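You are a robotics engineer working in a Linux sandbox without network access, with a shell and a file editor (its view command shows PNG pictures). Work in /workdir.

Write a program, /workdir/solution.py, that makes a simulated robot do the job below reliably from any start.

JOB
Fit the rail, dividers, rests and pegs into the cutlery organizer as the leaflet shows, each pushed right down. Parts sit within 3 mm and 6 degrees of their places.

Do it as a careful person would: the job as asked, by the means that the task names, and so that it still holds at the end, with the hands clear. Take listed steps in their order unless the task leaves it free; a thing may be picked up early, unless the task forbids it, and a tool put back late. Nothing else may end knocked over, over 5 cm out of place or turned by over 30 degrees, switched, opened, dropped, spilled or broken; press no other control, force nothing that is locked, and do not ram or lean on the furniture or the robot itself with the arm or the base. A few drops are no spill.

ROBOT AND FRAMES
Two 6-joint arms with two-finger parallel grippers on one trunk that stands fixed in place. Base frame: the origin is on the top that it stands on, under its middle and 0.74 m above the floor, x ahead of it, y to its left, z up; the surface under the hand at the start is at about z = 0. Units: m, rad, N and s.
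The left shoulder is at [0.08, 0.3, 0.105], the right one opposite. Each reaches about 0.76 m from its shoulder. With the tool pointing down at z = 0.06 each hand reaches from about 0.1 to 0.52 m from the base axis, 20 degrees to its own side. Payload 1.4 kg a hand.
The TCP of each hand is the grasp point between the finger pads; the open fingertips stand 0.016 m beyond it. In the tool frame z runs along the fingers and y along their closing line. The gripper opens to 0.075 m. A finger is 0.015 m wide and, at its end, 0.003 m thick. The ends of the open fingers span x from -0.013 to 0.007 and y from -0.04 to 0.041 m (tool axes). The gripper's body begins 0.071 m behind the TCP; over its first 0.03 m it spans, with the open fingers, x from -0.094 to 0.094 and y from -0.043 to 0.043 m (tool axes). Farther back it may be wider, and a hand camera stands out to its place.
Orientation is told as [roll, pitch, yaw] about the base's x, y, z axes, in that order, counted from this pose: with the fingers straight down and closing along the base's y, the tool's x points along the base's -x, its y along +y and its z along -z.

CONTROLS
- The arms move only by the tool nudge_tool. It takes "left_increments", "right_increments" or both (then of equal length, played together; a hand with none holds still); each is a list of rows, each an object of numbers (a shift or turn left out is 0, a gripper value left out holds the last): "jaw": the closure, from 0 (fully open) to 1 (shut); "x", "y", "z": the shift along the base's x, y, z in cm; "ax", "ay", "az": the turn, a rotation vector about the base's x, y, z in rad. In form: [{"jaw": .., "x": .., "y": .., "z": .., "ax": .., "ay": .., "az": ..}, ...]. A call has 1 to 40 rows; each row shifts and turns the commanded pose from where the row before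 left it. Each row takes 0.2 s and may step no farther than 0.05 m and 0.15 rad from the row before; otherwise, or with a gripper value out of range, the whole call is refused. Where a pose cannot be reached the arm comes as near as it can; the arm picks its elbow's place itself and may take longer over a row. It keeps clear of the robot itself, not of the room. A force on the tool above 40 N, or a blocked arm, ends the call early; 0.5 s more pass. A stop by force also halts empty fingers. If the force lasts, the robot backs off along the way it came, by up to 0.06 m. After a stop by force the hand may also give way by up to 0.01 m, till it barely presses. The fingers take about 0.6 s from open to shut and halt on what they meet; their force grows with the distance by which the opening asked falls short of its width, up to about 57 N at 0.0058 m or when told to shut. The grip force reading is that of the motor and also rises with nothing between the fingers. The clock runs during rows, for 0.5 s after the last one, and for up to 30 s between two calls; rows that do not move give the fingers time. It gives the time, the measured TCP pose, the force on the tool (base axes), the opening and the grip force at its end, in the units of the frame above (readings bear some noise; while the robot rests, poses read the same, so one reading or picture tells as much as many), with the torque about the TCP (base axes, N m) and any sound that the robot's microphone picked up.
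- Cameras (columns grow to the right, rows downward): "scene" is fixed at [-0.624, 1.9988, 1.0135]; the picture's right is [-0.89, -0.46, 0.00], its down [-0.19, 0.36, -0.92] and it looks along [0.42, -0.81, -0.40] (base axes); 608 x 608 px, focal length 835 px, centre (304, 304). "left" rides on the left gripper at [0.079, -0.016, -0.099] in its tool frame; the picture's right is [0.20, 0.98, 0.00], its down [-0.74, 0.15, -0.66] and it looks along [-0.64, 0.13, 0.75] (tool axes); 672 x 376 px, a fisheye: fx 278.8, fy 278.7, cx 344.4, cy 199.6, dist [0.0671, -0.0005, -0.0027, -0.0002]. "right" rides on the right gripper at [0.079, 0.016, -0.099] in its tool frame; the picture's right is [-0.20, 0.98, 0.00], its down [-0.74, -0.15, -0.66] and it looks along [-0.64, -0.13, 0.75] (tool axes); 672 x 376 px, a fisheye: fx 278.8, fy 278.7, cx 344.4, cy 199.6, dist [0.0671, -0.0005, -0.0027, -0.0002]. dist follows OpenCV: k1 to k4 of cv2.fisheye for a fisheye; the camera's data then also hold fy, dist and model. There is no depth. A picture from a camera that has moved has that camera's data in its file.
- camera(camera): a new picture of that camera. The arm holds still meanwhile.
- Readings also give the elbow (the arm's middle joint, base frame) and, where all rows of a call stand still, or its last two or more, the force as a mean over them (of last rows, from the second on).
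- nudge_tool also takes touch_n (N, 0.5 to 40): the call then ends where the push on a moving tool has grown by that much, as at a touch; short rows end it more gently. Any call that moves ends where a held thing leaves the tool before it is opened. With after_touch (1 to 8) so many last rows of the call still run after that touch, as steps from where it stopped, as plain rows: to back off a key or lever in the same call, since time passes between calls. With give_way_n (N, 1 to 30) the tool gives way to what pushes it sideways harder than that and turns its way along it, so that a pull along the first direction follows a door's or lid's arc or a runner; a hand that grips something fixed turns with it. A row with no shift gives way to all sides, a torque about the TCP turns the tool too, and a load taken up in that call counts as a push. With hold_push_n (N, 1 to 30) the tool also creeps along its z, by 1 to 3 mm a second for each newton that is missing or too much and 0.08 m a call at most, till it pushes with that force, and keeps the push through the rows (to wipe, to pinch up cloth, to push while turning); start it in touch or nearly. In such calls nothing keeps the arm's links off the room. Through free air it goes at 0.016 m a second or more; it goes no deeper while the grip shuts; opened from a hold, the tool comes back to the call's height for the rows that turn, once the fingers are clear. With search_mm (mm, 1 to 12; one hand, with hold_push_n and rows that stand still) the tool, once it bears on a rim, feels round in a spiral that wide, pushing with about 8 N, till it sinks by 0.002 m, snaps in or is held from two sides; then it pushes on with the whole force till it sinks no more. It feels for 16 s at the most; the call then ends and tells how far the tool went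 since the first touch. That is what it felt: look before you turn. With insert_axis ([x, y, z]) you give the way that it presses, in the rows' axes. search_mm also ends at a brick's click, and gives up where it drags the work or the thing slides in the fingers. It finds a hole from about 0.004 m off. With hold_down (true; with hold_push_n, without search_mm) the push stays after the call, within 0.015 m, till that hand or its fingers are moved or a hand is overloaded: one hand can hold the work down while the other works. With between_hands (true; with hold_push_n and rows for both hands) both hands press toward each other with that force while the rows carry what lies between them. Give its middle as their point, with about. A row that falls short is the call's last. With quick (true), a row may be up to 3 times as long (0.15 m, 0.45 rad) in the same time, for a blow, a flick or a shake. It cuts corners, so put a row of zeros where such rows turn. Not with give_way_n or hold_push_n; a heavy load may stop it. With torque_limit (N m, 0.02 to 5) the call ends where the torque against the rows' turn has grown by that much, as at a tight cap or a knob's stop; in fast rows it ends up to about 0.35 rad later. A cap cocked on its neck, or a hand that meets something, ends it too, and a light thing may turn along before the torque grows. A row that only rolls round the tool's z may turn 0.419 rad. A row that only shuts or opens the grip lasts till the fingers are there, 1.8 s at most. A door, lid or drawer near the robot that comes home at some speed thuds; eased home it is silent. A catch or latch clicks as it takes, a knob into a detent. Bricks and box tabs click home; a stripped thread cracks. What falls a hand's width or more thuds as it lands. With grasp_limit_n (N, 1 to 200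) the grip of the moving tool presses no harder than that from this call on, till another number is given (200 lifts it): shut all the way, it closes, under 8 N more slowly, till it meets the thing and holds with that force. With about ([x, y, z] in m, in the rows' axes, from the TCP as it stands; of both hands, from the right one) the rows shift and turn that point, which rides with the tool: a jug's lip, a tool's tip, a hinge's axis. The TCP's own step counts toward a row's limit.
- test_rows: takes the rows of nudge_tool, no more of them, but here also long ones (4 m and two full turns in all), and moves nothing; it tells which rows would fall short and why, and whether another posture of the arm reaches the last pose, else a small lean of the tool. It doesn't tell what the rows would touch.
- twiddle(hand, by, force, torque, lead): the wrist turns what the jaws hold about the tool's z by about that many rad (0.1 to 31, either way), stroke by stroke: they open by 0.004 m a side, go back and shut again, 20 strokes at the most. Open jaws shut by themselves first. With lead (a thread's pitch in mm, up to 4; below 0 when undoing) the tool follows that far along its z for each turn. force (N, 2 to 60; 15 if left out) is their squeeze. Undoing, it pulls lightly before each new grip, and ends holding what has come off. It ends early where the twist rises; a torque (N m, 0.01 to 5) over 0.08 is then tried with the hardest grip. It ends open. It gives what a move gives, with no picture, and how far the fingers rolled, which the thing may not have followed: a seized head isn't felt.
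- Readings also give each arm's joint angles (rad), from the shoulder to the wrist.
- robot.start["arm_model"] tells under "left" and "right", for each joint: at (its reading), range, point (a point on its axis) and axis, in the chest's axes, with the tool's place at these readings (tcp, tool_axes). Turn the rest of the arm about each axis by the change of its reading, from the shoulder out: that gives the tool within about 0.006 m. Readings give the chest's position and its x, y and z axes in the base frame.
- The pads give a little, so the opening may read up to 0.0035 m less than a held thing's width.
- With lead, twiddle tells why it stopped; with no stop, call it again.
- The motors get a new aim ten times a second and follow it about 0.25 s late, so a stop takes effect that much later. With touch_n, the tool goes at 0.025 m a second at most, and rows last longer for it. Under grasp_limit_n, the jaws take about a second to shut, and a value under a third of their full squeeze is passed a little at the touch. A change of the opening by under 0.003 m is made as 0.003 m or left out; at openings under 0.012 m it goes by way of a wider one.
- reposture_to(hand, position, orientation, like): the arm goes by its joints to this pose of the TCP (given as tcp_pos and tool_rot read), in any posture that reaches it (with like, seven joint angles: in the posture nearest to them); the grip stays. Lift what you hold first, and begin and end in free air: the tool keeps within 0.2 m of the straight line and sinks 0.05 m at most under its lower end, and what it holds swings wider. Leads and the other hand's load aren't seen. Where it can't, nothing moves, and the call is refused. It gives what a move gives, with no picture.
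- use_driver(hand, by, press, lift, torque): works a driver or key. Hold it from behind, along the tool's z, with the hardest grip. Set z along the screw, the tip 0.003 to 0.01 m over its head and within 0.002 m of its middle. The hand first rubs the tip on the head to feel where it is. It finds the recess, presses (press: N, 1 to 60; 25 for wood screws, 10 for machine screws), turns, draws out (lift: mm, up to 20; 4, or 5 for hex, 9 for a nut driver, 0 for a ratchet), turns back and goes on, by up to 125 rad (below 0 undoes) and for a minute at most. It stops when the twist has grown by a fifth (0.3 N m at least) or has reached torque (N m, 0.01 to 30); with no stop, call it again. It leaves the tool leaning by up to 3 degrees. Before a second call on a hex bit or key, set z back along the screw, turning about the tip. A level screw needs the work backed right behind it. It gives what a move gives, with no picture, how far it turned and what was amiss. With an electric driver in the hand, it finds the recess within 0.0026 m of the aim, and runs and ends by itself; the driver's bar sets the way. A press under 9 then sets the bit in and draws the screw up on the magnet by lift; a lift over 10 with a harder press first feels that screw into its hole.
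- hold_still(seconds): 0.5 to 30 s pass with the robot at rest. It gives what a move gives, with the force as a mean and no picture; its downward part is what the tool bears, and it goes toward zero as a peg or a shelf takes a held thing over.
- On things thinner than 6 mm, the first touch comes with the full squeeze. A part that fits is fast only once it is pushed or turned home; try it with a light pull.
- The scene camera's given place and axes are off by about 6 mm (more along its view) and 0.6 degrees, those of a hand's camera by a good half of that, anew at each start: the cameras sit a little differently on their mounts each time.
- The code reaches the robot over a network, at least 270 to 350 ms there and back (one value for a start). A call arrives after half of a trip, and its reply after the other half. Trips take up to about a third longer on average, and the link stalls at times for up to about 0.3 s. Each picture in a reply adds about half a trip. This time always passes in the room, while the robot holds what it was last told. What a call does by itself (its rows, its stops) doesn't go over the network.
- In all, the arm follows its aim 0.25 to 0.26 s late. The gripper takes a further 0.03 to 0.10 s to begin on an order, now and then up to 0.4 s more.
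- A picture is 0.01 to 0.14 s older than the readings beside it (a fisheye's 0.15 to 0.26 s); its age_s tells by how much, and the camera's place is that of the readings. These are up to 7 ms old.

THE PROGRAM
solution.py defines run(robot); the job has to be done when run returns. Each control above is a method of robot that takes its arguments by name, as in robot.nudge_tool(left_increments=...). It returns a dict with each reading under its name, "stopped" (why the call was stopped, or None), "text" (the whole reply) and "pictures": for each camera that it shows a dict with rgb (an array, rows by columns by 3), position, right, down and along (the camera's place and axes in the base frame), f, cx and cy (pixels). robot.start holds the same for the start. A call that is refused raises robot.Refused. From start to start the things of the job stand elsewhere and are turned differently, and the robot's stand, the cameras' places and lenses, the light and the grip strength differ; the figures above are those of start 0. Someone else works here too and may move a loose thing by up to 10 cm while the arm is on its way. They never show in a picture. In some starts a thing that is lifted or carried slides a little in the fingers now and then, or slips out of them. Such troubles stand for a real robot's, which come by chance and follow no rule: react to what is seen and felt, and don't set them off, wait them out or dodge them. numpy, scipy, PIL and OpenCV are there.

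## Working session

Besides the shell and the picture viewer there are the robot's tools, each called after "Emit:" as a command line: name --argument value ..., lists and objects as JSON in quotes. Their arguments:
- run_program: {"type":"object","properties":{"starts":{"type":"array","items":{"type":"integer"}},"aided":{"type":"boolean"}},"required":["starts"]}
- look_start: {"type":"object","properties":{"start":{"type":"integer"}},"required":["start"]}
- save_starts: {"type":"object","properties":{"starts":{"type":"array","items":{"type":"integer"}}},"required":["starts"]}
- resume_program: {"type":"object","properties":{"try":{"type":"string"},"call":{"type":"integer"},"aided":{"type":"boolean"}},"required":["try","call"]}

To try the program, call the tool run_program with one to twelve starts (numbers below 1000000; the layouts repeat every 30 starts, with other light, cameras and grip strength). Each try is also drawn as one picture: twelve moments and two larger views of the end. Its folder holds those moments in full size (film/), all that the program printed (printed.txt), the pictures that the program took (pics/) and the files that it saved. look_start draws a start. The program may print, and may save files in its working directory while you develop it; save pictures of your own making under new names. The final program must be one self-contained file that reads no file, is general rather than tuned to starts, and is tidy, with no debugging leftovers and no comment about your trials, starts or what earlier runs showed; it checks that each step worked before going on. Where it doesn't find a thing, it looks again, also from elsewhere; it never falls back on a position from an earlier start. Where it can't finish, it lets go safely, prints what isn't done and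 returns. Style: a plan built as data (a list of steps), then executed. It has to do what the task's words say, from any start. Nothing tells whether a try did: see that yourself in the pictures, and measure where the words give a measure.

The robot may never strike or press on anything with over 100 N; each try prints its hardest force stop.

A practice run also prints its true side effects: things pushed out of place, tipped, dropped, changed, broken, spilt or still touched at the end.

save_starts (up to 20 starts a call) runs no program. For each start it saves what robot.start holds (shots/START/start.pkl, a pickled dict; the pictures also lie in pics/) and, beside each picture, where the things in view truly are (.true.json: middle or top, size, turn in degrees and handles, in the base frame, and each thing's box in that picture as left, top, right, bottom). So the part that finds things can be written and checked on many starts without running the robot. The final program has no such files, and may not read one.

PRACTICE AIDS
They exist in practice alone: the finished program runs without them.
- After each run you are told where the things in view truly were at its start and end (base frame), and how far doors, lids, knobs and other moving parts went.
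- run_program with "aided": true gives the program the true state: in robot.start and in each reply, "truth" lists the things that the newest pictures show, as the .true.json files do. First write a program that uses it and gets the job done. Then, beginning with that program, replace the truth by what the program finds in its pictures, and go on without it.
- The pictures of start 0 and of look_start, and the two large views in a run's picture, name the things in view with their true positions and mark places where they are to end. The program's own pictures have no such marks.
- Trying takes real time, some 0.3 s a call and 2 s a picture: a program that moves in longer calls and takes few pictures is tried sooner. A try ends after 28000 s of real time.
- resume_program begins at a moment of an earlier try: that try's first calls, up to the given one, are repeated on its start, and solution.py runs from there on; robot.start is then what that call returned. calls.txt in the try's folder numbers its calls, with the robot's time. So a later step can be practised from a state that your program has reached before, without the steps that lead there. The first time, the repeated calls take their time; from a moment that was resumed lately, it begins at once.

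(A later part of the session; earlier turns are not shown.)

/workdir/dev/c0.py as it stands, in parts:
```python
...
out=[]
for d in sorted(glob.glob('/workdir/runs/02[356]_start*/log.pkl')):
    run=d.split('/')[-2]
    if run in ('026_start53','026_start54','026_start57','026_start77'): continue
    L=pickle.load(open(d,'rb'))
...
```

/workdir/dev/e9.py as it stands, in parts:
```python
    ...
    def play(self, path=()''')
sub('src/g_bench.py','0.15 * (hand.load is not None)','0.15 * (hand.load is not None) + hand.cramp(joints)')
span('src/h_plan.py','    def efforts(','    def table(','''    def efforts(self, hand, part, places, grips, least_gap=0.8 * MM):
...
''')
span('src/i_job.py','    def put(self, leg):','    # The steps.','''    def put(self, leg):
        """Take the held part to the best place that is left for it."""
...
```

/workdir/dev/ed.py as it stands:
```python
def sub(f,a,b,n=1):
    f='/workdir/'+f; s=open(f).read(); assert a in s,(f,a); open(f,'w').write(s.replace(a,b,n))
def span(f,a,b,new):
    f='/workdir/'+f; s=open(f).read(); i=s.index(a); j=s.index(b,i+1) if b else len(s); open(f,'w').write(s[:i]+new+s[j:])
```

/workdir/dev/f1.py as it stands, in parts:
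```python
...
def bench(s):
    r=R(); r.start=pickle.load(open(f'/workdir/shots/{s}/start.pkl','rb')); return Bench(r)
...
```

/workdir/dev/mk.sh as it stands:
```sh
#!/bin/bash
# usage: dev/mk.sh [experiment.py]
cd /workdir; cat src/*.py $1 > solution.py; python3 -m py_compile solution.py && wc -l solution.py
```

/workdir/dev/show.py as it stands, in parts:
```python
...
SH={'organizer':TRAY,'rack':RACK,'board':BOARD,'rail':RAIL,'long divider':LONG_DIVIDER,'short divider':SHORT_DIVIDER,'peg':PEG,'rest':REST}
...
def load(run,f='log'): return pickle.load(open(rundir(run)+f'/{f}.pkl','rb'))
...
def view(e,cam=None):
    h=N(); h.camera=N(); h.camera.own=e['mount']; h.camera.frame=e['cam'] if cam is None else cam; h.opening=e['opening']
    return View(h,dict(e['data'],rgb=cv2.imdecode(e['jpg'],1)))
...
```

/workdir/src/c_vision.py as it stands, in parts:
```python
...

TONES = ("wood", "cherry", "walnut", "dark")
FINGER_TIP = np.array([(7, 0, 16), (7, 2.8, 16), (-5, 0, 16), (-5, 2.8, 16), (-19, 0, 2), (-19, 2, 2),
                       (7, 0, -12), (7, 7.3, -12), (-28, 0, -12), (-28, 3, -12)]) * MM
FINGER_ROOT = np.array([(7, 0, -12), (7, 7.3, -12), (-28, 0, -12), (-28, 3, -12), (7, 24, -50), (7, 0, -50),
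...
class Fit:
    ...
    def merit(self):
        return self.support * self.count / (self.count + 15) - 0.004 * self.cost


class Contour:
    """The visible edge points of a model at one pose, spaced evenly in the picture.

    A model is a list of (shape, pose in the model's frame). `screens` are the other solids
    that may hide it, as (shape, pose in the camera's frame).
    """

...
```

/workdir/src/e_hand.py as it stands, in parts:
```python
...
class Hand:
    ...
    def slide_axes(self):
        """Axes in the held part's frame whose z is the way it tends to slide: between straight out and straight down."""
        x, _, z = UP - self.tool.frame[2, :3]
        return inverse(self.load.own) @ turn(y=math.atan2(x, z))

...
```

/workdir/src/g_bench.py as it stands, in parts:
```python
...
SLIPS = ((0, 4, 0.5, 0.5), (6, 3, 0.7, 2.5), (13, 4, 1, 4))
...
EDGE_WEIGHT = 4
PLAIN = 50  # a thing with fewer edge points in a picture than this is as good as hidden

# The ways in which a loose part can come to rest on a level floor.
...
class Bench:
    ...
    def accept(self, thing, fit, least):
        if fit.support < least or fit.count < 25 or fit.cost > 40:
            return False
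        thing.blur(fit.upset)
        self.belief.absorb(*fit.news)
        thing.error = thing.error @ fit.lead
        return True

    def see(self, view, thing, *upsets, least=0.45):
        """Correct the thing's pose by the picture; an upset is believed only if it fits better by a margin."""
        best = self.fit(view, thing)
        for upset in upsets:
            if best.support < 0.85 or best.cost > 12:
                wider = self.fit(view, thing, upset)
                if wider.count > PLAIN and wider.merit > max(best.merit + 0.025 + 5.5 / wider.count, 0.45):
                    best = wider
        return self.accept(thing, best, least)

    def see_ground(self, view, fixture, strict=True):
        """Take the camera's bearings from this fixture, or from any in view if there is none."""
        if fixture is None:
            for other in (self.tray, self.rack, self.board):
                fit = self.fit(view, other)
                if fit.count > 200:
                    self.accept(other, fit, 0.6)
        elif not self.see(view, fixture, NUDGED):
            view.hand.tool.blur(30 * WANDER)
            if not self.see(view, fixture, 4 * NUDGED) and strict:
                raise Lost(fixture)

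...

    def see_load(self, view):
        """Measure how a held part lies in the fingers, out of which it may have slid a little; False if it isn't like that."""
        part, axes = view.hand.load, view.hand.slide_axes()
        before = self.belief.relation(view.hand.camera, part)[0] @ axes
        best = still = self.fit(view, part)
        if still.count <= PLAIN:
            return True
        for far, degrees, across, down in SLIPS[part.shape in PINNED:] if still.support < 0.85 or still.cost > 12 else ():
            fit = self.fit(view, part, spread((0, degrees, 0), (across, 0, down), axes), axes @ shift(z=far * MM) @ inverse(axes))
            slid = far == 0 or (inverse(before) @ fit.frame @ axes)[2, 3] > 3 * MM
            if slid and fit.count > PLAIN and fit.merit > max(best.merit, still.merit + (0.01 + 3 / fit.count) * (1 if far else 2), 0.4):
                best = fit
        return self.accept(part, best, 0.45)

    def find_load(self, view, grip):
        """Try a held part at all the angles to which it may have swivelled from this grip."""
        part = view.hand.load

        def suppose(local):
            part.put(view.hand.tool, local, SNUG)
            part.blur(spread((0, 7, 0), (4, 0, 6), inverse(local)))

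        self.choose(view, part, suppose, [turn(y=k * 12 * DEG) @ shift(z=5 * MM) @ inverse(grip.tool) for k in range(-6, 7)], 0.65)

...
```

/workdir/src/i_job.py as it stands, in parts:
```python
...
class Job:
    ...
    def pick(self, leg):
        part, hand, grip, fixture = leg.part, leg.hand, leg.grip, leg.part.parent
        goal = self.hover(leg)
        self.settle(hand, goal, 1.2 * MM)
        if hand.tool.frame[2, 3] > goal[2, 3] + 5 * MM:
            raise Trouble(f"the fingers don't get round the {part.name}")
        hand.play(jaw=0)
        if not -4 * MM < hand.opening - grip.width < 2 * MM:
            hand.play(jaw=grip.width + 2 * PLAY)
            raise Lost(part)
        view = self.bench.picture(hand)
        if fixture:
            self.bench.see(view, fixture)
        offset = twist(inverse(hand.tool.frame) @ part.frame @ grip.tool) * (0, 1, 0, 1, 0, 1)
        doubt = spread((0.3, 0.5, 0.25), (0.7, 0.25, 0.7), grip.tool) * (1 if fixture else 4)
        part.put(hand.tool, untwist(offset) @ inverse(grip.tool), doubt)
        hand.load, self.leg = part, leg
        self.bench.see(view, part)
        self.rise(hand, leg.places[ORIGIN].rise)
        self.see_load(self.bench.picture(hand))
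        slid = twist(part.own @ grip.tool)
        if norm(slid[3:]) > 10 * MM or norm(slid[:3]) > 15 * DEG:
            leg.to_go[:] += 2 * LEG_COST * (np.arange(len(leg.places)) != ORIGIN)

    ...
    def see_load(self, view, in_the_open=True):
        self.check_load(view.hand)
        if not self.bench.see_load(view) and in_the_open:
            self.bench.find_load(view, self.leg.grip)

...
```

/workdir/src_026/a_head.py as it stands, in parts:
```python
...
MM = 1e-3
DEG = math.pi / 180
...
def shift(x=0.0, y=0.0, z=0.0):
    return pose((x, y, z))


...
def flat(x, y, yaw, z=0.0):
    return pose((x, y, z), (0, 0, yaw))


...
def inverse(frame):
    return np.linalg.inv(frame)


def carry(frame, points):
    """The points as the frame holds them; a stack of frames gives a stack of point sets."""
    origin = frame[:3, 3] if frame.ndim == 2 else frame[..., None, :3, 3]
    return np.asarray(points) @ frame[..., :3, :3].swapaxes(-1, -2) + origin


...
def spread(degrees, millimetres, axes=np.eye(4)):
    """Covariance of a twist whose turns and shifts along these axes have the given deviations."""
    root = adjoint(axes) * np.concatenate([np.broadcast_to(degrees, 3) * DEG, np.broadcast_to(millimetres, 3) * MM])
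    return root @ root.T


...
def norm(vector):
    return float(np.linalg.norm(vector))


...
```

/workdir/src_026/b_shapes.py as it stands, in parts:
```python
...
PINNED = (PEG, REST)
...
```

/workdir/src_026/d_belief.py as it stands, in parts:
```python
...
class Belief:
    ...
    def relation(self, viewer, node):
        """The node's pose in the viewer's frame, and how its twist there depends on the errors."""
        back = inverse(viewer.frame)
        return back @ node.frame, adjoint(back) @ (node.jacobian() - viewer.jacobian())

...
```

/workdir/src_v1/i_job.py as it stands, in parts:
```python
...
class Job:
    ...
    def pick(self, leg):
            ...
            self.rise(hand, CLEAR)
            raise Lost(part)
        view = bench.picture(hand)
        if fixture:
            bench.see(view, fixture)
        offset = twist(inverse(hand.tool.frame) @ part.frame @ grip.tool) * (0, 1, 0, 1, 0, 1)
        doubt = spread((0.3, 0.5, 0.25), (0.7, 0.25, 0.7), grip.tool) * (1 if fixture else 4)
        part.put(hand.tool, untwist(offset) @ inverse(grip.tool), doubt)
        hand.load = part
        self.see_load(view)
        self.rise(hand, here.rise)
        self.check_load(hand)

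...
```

```bash
cd /workdir/dev; cat > e10.py <<'EOF'
from show import *
import collections
def tf(t): return flat(*t['centre'][:2],t['yaw']*DEG)
def mid_of(n):
    sh=SH[n]; return np.array([0,0,(sh.high[2]-0.01)/2]) if n in('rest','peg') else (sh.low+sh.high)/2
N_=collections.Counter()
for d in sorted(glob.glob('/workdir/runs/0*_start*/log.pkl')):
    run=d.split('/')[-2]
    if int(run[:3])<int(sys.argv[1]): continue
    L=pickle.load(open(d,'rb'))
    for i in range(1,len(L)):
        k=L[i]['load']
        if k is None or L[i-1]['load'] is not None: continue
        n=L[i]['things'][k][0]; fs=[f for f in L[i-1]['fits'] if f['thing']==k]
        if not fs: continue
        g=carry(fs[0]['mount']@fs[0]['guess'],mid_of(n)); out=[]; bel=[]
        for j,e in enumerate(L[i:i+14]):
            if e['load']!=k or not e['truth']: break
            tr=[t for t in e['truth'] if t['name']=='cutlery organizer']
            if not tr or not any(f['thing']==0 and f['support']>0.55 for f in e['fits']): continue
            X=e['things'][0][1]@inverse(tf(tr[0])); tool=e['cam']@inverse(e['mount'])
            cs=[carry(inverse(tool)@X,t['centre']) for t in e['truth'] if n.split()[-1] in t['name']]
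            if cs:
                c=min(cs,key=lambda c:norm(c-g)); b=carry(inverse(tool)@e['things'][k][1],mid_of(n))
                if norm(c-g)<0.04: out.append((j,(c-g)*1000,(b-g)*1000))
        for a,b in zip(out,out[1:]): N_[min(a[0],2)]+=1
        if out and (max(abs(o[1][2]) for o in out)>3.5 or max(norm(o[2]-o[1]) for o in out)>4): print(run,i,n[:5],' '.join('%d:%.0f,%.0f(%.0f,%.0f)'%(o[0],o[1][0],o[1][2],o[2][0],o[2][2]) for o in out[:9]))
print(N_)
EOF
python3 e10.py 21
```

```text
021_start1 59 short 1:1,3(-1,-1) 2:0,3(-1,-1) 3:0,2(-1,-1) 4:1,2(-1,-1)
021_start1 73 short 1:2,5(2,4) 2:2,5(2,5) 3:3,4(2,5) 4:2,5(2,5) 5:2,5(2,5) 6:3,5(2,5)
021_start11 76 rest 1:-0,-0(-4,4) 2:-1,0(-2,1) 3:-0,0(-2,1) 4:-0,-0(-2,1) 5:-1,-1(-2,1) 6:-0,-1(-2,1) 7:-1,0(-2,1)
021_start2 51 long  1:1,4(1,4) 2:1,5(1,4) 3:0,5(1,4) 4:-0,5(1,4)
021_start2 67 short 1:1,9(4,9) 2:1,9(3,9) 3:2,9(4,8)
021_start2 94 rest 2:-5,4(-2,5)
021_start5 43 long  1:-1,-0(-0,-1) 2:-1,0(-0,-1) 3:-3,-4(-4,-4) 4:-5,-9(-6,-9) 5:-7,-12(-7,-13) 6:-7,-16(-6,-15) 7:-8,-16(-6,-16) 8:-7,-16(-6,-16)
021_start7 75 rest 1:0,5(-2,1) 2:0,5(-0,6) 3:1,5(-0,6) 4:1,5(-0,6)
023_start34 17 rail 1:-3,1(0,-0) 2:-4,1(0,-0)
023_start34 36 long  1:-0,0(-1,7) 2:-0,-1(-1,6) 3:-1,-1(-1,6) 4:-0,0(-1,6) 5:-0,-0(-1,6) 6:-0,-6(1,-1) 7:-0,-6(3,-2) 8:-0,-7(4,-3) 9:-1,-7(5,-3)
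023_start34 82 long  1:-6,3(-3,8) 2:-6,4(-3,8) 3:-5,3(-3,7) 4:-6,2(-3,7) 5:-4,3(-4,6) 6:-6,2(-4,6) 7:-6,1(-4,5) 8:-5,2(-4,5) 9:-5,3(-6,6)
023_start34 95 long  1:-0,-0(-2,6) 2:-0,-0(-1,6) 3:-0,-1(-1,5) 4:-1,-0(-1,5) 5:-1,-0(-1,5) 6:-1,-1(-0,5) 7:-0,-1(-0,5) 8:-1,-1(-0,5) 9:-1,-1(-0,5)
023_start34 109 long  1:-0,-1(-2,9) 2:-0,-0(-2,9) 3:-2,6(-2,12) 4:-2,8(-4,15)
023_start34 194 peg 1:-1,1(0,-0) 2:-0,-0(9,-5) 3:-0,0(0,-0)
023_start39 15 rail 1:3,4(4,2) 2:3,4(4,2) 3:2,1(4,2) 4:2,1(3,2) 5:2,2(3,2) 6:0,-1(2,-0) 7:1,-1(2,-1) 8:1,-2(2,-1) 9:-0,-5(-0,-4)
023_start40 110 rest 1:4,-5(0,-2) 2:4,-6(0,-2) 3:4,-6(0,-2) 4:4,-6(0,-2) 5:4,-6(0,-2) 6:4,-6(0,-2) 7:3,-6(0,-2) 8:4,-6(0,-2) 9:4,-6(0,-2)
023_start45 17 rail 1:3,4(4,2) 2:3,3(4,3) 3:1,2(3,1) 4:1,2(3,1) 5:2,2(3,1) 6:0,1(3,-1) 7:2,6(3,5) 8:2,6(3,5) 9:2,6(3,5)
023_start45 116 peg 1:-0,-0(-1,0) 2:-1,-0(-6,1) 3:-1,-0(-1,0)
023_start45 151 peg 1:0,0(-1,0) 2:-0,-0(-0,0) 3:-0,0(-11,2)
023_start46 22 long  1:-1,6(-2,3) 2:-1,6(-2,4) 3:-1,5(-2,5) 4:-0,4(-2,5)
023_start48 16 rail 1:0,5(3,3) 2:1,5(4,3) 3:0,4(4,3) 4:1,5(4,3) 5:1,5(4,3) 6:1,5(4,3) 7:1,4(4,3) 8:0,4(4,3) 9:1,4(4,3)
023_start48 81 rest 1:4,5(3,7) 2:3,5(3,6) 3:4,5(3,6) 4:4,6(3,6)
023_start48 96 rest 1:1,0(-0,0) 2:1,-1(-0,0) 3:3,4(-0,0) 4:2,5(-0,0) 5:3,5(-0,0) 6:2,5(-0,0) 7:2,5(-0,0) 8:2,5(-0,0) 9:2,4(-0,0)
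023_start48 137 peg 1:-1,0(4,-2) 2:0,-1(-0,0) 3:-1,0(-0,0)
023_start49 78 rest 1:2,5(2,4) 2:2,5(2,5) 3:1,5(2,5) 4:2,4(2,5)
024_start40 16 rest 1:-0,-0(-3,2) 2:-0,-1(-3,3) 3:-0,-1(-3,3) 4:-0,-1(-4,-0) 5:-1,0(-4,-0) 6:-1,-1(-4,-0) 7:-1,0(-4,-0) 8:-1,-1(-4,-0) 9:-0,-1(-4,-0)
024_start40 120 rest 1:-1,1(-4,4) 2:-1,0(-4,4) 3:-1,-0(-4,4) 4:-1,-1(-5,2) 5:-0,0(-3,1) 6:-1,-0(5,-11) 7:-1,0(-1,-0) 8:-1,-0(-6,1) 9:0,-0(-16,-4)
024_start47 16 rest 1:1,-3(1,-3) 2:1,-3(0,-3) 3:1,-4(0,-2) 4:1,-3(0,-3)
025_start40 28 rest 1:-0,0(-3,4) 2:-0,-0(-3,4) 3:-1,-0(-3,4) 4:-1,-1(-2,-1) 5:-1,-0(-2,-1) 6:-0,-1(-1,-1) 7:-1,-0(-1,-1)
025_start47 36 rest 1:0,0(-0,1) 2:0,-0(-21,-6) 3:-0,-0(-0,1) 4:0,0(-0,1)
026_start31 27 long  1:-2,0(-0,4) 2:-2,-0(-0,4) 3:-2,0(-0,4) 4:-2,-0(0,3)
026_start31 35 long  1:-0,-0(-0,0) 2:-0,-1(-0,1) 3:-1,-0(-1,4) 4:-0,-1(-1,4) 5:-1,3(-1,4)
026_start31 52 short 1:2,-0(-1,-1) 2:2,-1(-1,-1)
026_start51 43 long  1:0,4(1,5) 2:0,3(1,4) 3:2,7(3,7) 4:2,7(3,6) 5:2,7(3,7)
026_start54 21 rail 1:2,4(4,6) 2:3,4(4,6) 3:2,5(4,6) 4:3,4(4,6) 5:2,5(4,6) 6:3,4(4,6) 7:2,3(2,5) 8:1,4(2,5) 9:2,3(2,5)
026_start54 52 long  1:3,11(3,9) 2:3,11(3,9) 3:4,10(6,14) 4:3,10(6,14) 5:5,12(6,15)
026_start54 61 short 1:-1,4(1,4) 2:-0,4(1,4) 3:0,4(1,4) 4:0,3(1,4)
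026_start54 69 short 1:-1,3(-0,1) 2:-1,4(0,0) 3:-0,3(0,0) 4:0,2(0,0)
026_start54 77 rest 1:2,8(-0,1) 2:2,8(-0,1) 3:2,7(-0,1) 4:2,8(-15,14) 5:2,8(-9,15) 6:2,8(-36,-13)
026_start54 281 rest 1:-1,1(-1,0) 2:-1,1(-1,1) 3:-1,4(-1,1) 4:-0,5(4,-7) 5:-0,4(4,-7) 6:0,4(4,-7) 7:0,5(4,-7) 8:0,4(4,-7) 9:0,5(4,-7)
026_start54 377 rest 1:3,1(-0,0) 2:4,-0(-1,0)
026_start56 31 long  1:-0,1(-0,-0) 2:4,7(4,7) 3:3,7(4,7) 4:4,6(4,7) 5:4,8(4,7)
026_start57 19 rail 1:2,6(4,8) 2:2,6(4,7) 3:1,4(2,6) 4:1,5(2,5) 5:1,4(2,6) 6:1,5(2,6) 7:1,5(2,6) 8:1,4(2,6) 9:1,4(2,6)
026_start59 33 long  1:-0,1(-1,-0) 2:0,1(-1,-0) 3:2,6(1,5) 4:3,5(1,5) 5:3,5(1,5)
026_start59 90 rest 1:7,-2(-1,-1) 2:7,-1(-1,-1)
028_start1 35 long  1:-2,5(-2,7) 2:-7,12(-7,15)
028_start1 50 long  1:-1,6(-2,8) 2:-4,4(-2,7)
028_start1 71 short 1:-0,-0(-0,1) 2:0,5(0,2) 3:1,5(0,2) 4:-0,5(0,2)
028_start1 163 peg 1:-1,-0(-0,-0) 2:-1,0(-3,9) 3:0,1(-3,9)
028_start61 55 short 1:1,-1(-1,-1) 2:2,-1(-1,-1)
028_start62 98 rest 1:-4,4(1,3) 2:-3,4(1,3)
028_start63 20 rail 1:-0,1(1,0) 2:-0,1(1,0) 3:-1,-0(0,-0) 4:-1,-1(0,-0) 5:-1,-0(0,0) 6:-1,-1(0,0) 7:-4,-6(-4,-6) 8:-4,-7(-4,-6) 9:-4,-6(-4,-6)
028_start64 64 short 1:2,0(0,-3) 2:2,-1(0,-3) 3:1,1(0,-3) 4:1,-0(0,-3) 5:1,0(0,-3) 6:1,0(0,-3) 7:1,1(0,-3) 8:1,-0(0,-3)
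Counter({2: 1222, 1: 647})
```

```bash
cd /workdir/dev; sed -i "s/02\[356\]_start/02[3568]_start/; s/'026_start77')/'026_start77','028_start1')/" c0.py && python3 c0.py && time (for m in none slide; do (OMP_NUM_THREADS=1 python3 c1.py 0 a $m & OMP_NUM_THREADS=1 python3 c1.py 1 a $m; wait); done)
```

```text
Counter({'peg': 162, 'long divider': 93, 'rest': 93, 'short divider': 60, 'rail': 31})
real	2m51.998s
user	5m18.279s
sys	0m16.399s
```

```bash
cd /workdir/dev; cat > c5.py <<'EOF'
import pickle,numpy as np,sys
np.set_printoptions(precision=1,suppress=True,linewidth=200)
R={m:sum((pickle.load(open('/tmp/res_a_%s_%d.pkl'%(m,h),'rb')) for h in (0,1)),[]) for m in('none','slide')}
def policy(fits,use,m0,m1,floor):
    best=0; st=fits[0]
    for k in use:
        s,n,c,me,d,e=fits[k]
        if (st[0]<0.85 or st[2]>12) and n>50 and me>max(fits[best][3],st[3]+(m0+m1/n)*(2 if k==1 else 1),floor) and (k==1 or d[5]>3): best=k
    return best
for name in ('rest','peg','rail','long divider','short divider'):
    print(name); use=(3,4) if name in('rest','peg') else (1,3,4)
    for m0,m1,fl in ((0.01,3,0.4),(0.01,3,0.5),(0.01,3,0.55),(0.025,5.5,0.4),(0.025,5.5,0.5)):
        out=''
        for m in R:
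            S=[r for r in R[m] if r[2]==name and r[3][0][1]>50]; B=[policy(r[3],use,m0,m1,fl) for r in S]; E=np.array([r[3][b][5] for r,b in zip(S,B)])
            out+=' | n%3d wide %3d x>2 %2d z>3 %2d rms %s'%(len(S),sum(b>0 for b in B),(abs(E[:,0])>2).sum(),(abs(E[:,2])>3).sum(),np.sqrt((E**2).mean(0)))
        print('  %.3f %.1f %.2f'%(m0,m1,fl),out)
EOF
python3 c5.py
```

```text
rest
  0.010 3.0 0.40  | n 93 wide   1 x>2  3 z>3  0 rms [0.8 0.8 0.8] | n 93 wide  91 x>2  4 z>3  1 rms [0.9 0.8 0.9]
  0.010 3.0 0.50  | n 93 wide   1 x>2  3 z>3  0 rms [0.8 0.8 0.8] | n 93 wide  91 x>2  4 z>3  1 rms [0.9 0.8 0.9]
  0.010 3.0 0.55  | n 93 wide   1 x>2  3 z>3  0 rms [0.8 0.8 0.8] | n 93 wide  90 x>2  4 z>3  2 rms [0.9 0.8 0.9]
  0.025 5.5 0.40  | n 93 wide   1 x>2  3 z>3  0 rms [0.8 0.8 0.8] | n 93 wide  91 x>2  4 z>3  1 rms [0.9 0.8 0.9]
  0.025 5.5 0.50  | n 93 wide   1 x>2  3 z>3  0 rms [0.8 0.8 0.8] | n 93 wide  91 x>2  4 z>3  1 rms [0.9 0.8 0.9]
peg
  0.010 3.0 0.40  | n162 wide   0 x>2  0 z>3  0 rms [0.5 0.7 0.3] | n162 wide 157 x>2  0 z>3  2 rms [0.7 0.7 0.7]
  0.010 3.0 0.50  | n162 wide   0 x>2  0 z>3  0 rms [0.5 0.7 0.3] | n162 wide 157 x>2  0 z>3  2 rms [0.7 0.7 0.7]
  0.010 3.0 0.55  | n162 wide   0 x>2  0 z>3  0 rms [0.5 0.7 0.3] | n162 wide 154 x>2  0 z>3  5 rms [0.7 0.7 1.2]
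  0.025 5.5 0.40  | n162 wide   0 x>2  0 z>3  0 rms [0.5 0.7 0.3] | n162 wide 157 x>2  0 z>3  2 rms [0.7 0.7 0.7]
  0.025 5.5 0.50  | n162 wide   0 x>2  0 z>3  0 rms [0.5 0.7 0.3] | n162 wide 157 x>2  0 z>3  2 rms [0.7 0.7 0.7]
rail
  0.010 3.0 0.40  | n 31 wide   4 x>2  1 z>3  0 rms [0.9 0.4 0.7] | n 31 wide  31 x>2  3 z>3  0 rms [1.1 0.4 1.3]
  0.010 3.0 0.50  | n 31 wide   4 x>2  1 z>3  0 rms [0.9 0.4 0.7] | n 31 wide  31 x>2  3 z>3  0 rms [1.1 0.4 1.3]
  0.010 3.0 0.55  | n 31 wide   4 x>2  1 z>3  0 rms [0.9 0.4 0.7] | n 31 wide  31 x>2  3 z>3  0 rms [1.1 0.4 1.3]
  0.025 5.5 0.40  | n 31 wide   3 x>2  1 z>3  0 rms [0.9 0.4 0.7] | n 31 wide  31 x>2  3 z>3  0 rms [1.1 0.4 1.3]
  0.025 5.5 0.50  | n 31 wide   3 x>2  1 z>3  0 rms [0.9 0.4 0.7] | n 31 wide  31 x>2  3 z>3  0 rms [1.1 0.4 1.3]
long divider
  0.010 3.0 0.40  | n 93 wide  12 x>2  2 z>3  2 rms [0.9 0.5 1.1] | n 93 wide  91 x>2  1 z>3 11 rms [0.9 0.4 1.8]
  0.010 3.0 0.50  | n 93 wide  12 x>2  2 z>3  2 rms [0.9 0.5 1.1] | n 93 wide  89 x>2  1 z>3 12 rms [0.9 0.4 2. ]
  0.010 3.0 0.55  | n 93 wide  12 x>2  2 z>3  2 rms [0.9 0.5 1.1] | n 93 wide  86 x>2  1 z>3 15 rms [0.9 0.4 2.4]
  0.025 5.5 0.40  | n 93 wide   4 x>2  2 z>3  3 rms [0.9 0.5 1.3] | n 93 wide  87 x>2  0 z>3 10 rms [0.8 0.4 1.9]
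  0.025 5.5 0.50  | n 93 wide   4 x>2  2 z>3  3 rms [0.9 0.5 1.3] | n 93 wide  85 x>2  0 z>3 11 rms [0.8 0.4 2. ]
short divider
  0.010 3.0 0.40  | n 60 wide   3 x>2  1 z>3  2 rms [0.9 0.7 1.1] | n 60 wide  59 x>2  3 z>3  5 rms [1.  0.7 1.7]
  0.010 3.0 0.50  | n 60 wide   3 x>2  1 z>3  2 rms [0.9 0.7 1.1] | n 60 wide  57 x>2  3 z>3  7 rms [1.  0.7 2.2]
  0.010 3.0 0.55  | n 60 wide   3 x>2  1 z>3  2 rms [0.9 0.7 1.1] | n 60 wide  56 x>2  3 z>3  8 rms [1.  0.7 2.4]
  0.025 5.5 0.40  | n 60 wide   0 x>2  1 z>3  2 rms [0.9 0.7 1.1] | n 60 wide  57 x>2  3 z>3  6 rms [1.  0.7 2. ]
  0.025 5.5 0.50  | n 60 wide   0 x>2  1 z>3  2 rms [0.9 0.7 1.1] | n 60 wide  56 x>2  3 z>3  7 rms [1.  0.7 2.2]
```

```bash
cd /workdir/dev && PYTHONPATH=. python3 - <<'EOF'
from ed import *
span('src/g_bench.py','    def see(self, view, thing','    def see_ground','''    def see(self, view, thing, *upsets, least=0.45):
        """Correct the thing's pose by the picture; an upset is believed only if it fits clearly better."""
        best = self.fit(view, thing)
        for upset in upsets:
            if not best.sure and (wider := self.fit(view, thing, upset)).beats(best):
                best = wider
        return self.accept(thing, best, least)

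''')
span('src/g_bench.py','    def see_load(self, view):','    def find_load','''    def see_load(self, view, grip):
        """Measure how a held part lies: as thought, slid a little, or after all as it was gripped. False if none of these."""
        part, axes = view.hand.load, view.hand.slide_axes()
        still, rivals = self.fit(view, part), []
        if still.count <= PLAIN:
            return True
        if not still.sure:
            before = self.belief.relation(view.hand.camera, part)[0] @ axes
            for far, degrees, across, down in SLIPS[part.shape in PINNED:]:
                fit = self.fit(view, part, spread((0, degrees, 0), (across, 0, down), axes), axes @ shift(z=far * MM) @ inverse(axes))
                if far == 0 or (inverse(before) @ fit.frame @ axes)[2, 3] > 3 * MM:
                    rivals.append(fit)
            if (part.own @ grip.tool)[2, 3] > 3 * MM:
                rivals.append(self.fit(view, part, spread((0, 1, 0), (0.7, 0, 0.7), axes), inverse(grip.tool @ part.own)))
        return self.accept(part, max((fit for fit in rivals if fit.beats(still)), key=lambda fit: fit.merit, default=still), 0.45)

''')
sub('src/c_vision.py','''        return self.support * self.count / (self.count + 15) - 0.004 * self.cost
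''','''        return self.support * self.count / (self.count + 15) - 0.004 * self.cost

    @property
    def sure(self):
        return self.support > 0.85 and self.cost < 12

    def beats(self, other):
        return self.count > PLAIN and self.merit > max(other.merit + 0.025 + 5.5 / self.count, 0.48)
''')
sub('src/g_bench.py','PLAIN = 50  # a thing with fewer edge points in a picture than this is as good as hidden\n','')
sub('src/c_vision.py','TONES = ("wood", "cherry", "walnut", "dark")\n','TONES = ("wood", "cherry", "walnut", "dark")\nPLAIN = 50  # a thing with fewer edge points in a picture than this is as good as hidden\n')
sub('src/i_job.py','if not self.bench.see_load(view) and','if not self.bench.see_load(view, self.leg.grip) and')
sub('src/i_job.py','''        hand.load, self.leg = part, leg
        self.bench.see(view, part)
''','''        hand.load = part
        self.bench.see(view, part)
        self.leg = leg._replace(grip=grip._replace(tool=inverse(part.own)))
''')
EOF
grep -n "inverse(grip.tool @ part.own)" ../src/g_bench.py
```

```text
218:                rivals.append(self.fit(view, part, spread((0, 1, 0), (0.7, 0, 0.7), axes), inverse(grip.tool @ part.own)))
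```

```bash
cd /workdir && dev/mk.sh dev/trace.py && grep -l "held thing left" runs/*/trace.txt; ls runs | grep -c "_start"; ls runs | grep -E "^0(1[89]|2)" | wc -l
```

```text
2040 solution.py
runs/018_start1/trace.txt
runs/026_start53/trace.txt
runs/026_start57/trace.txt
runs/028_start65/trace.txt
85
63
```

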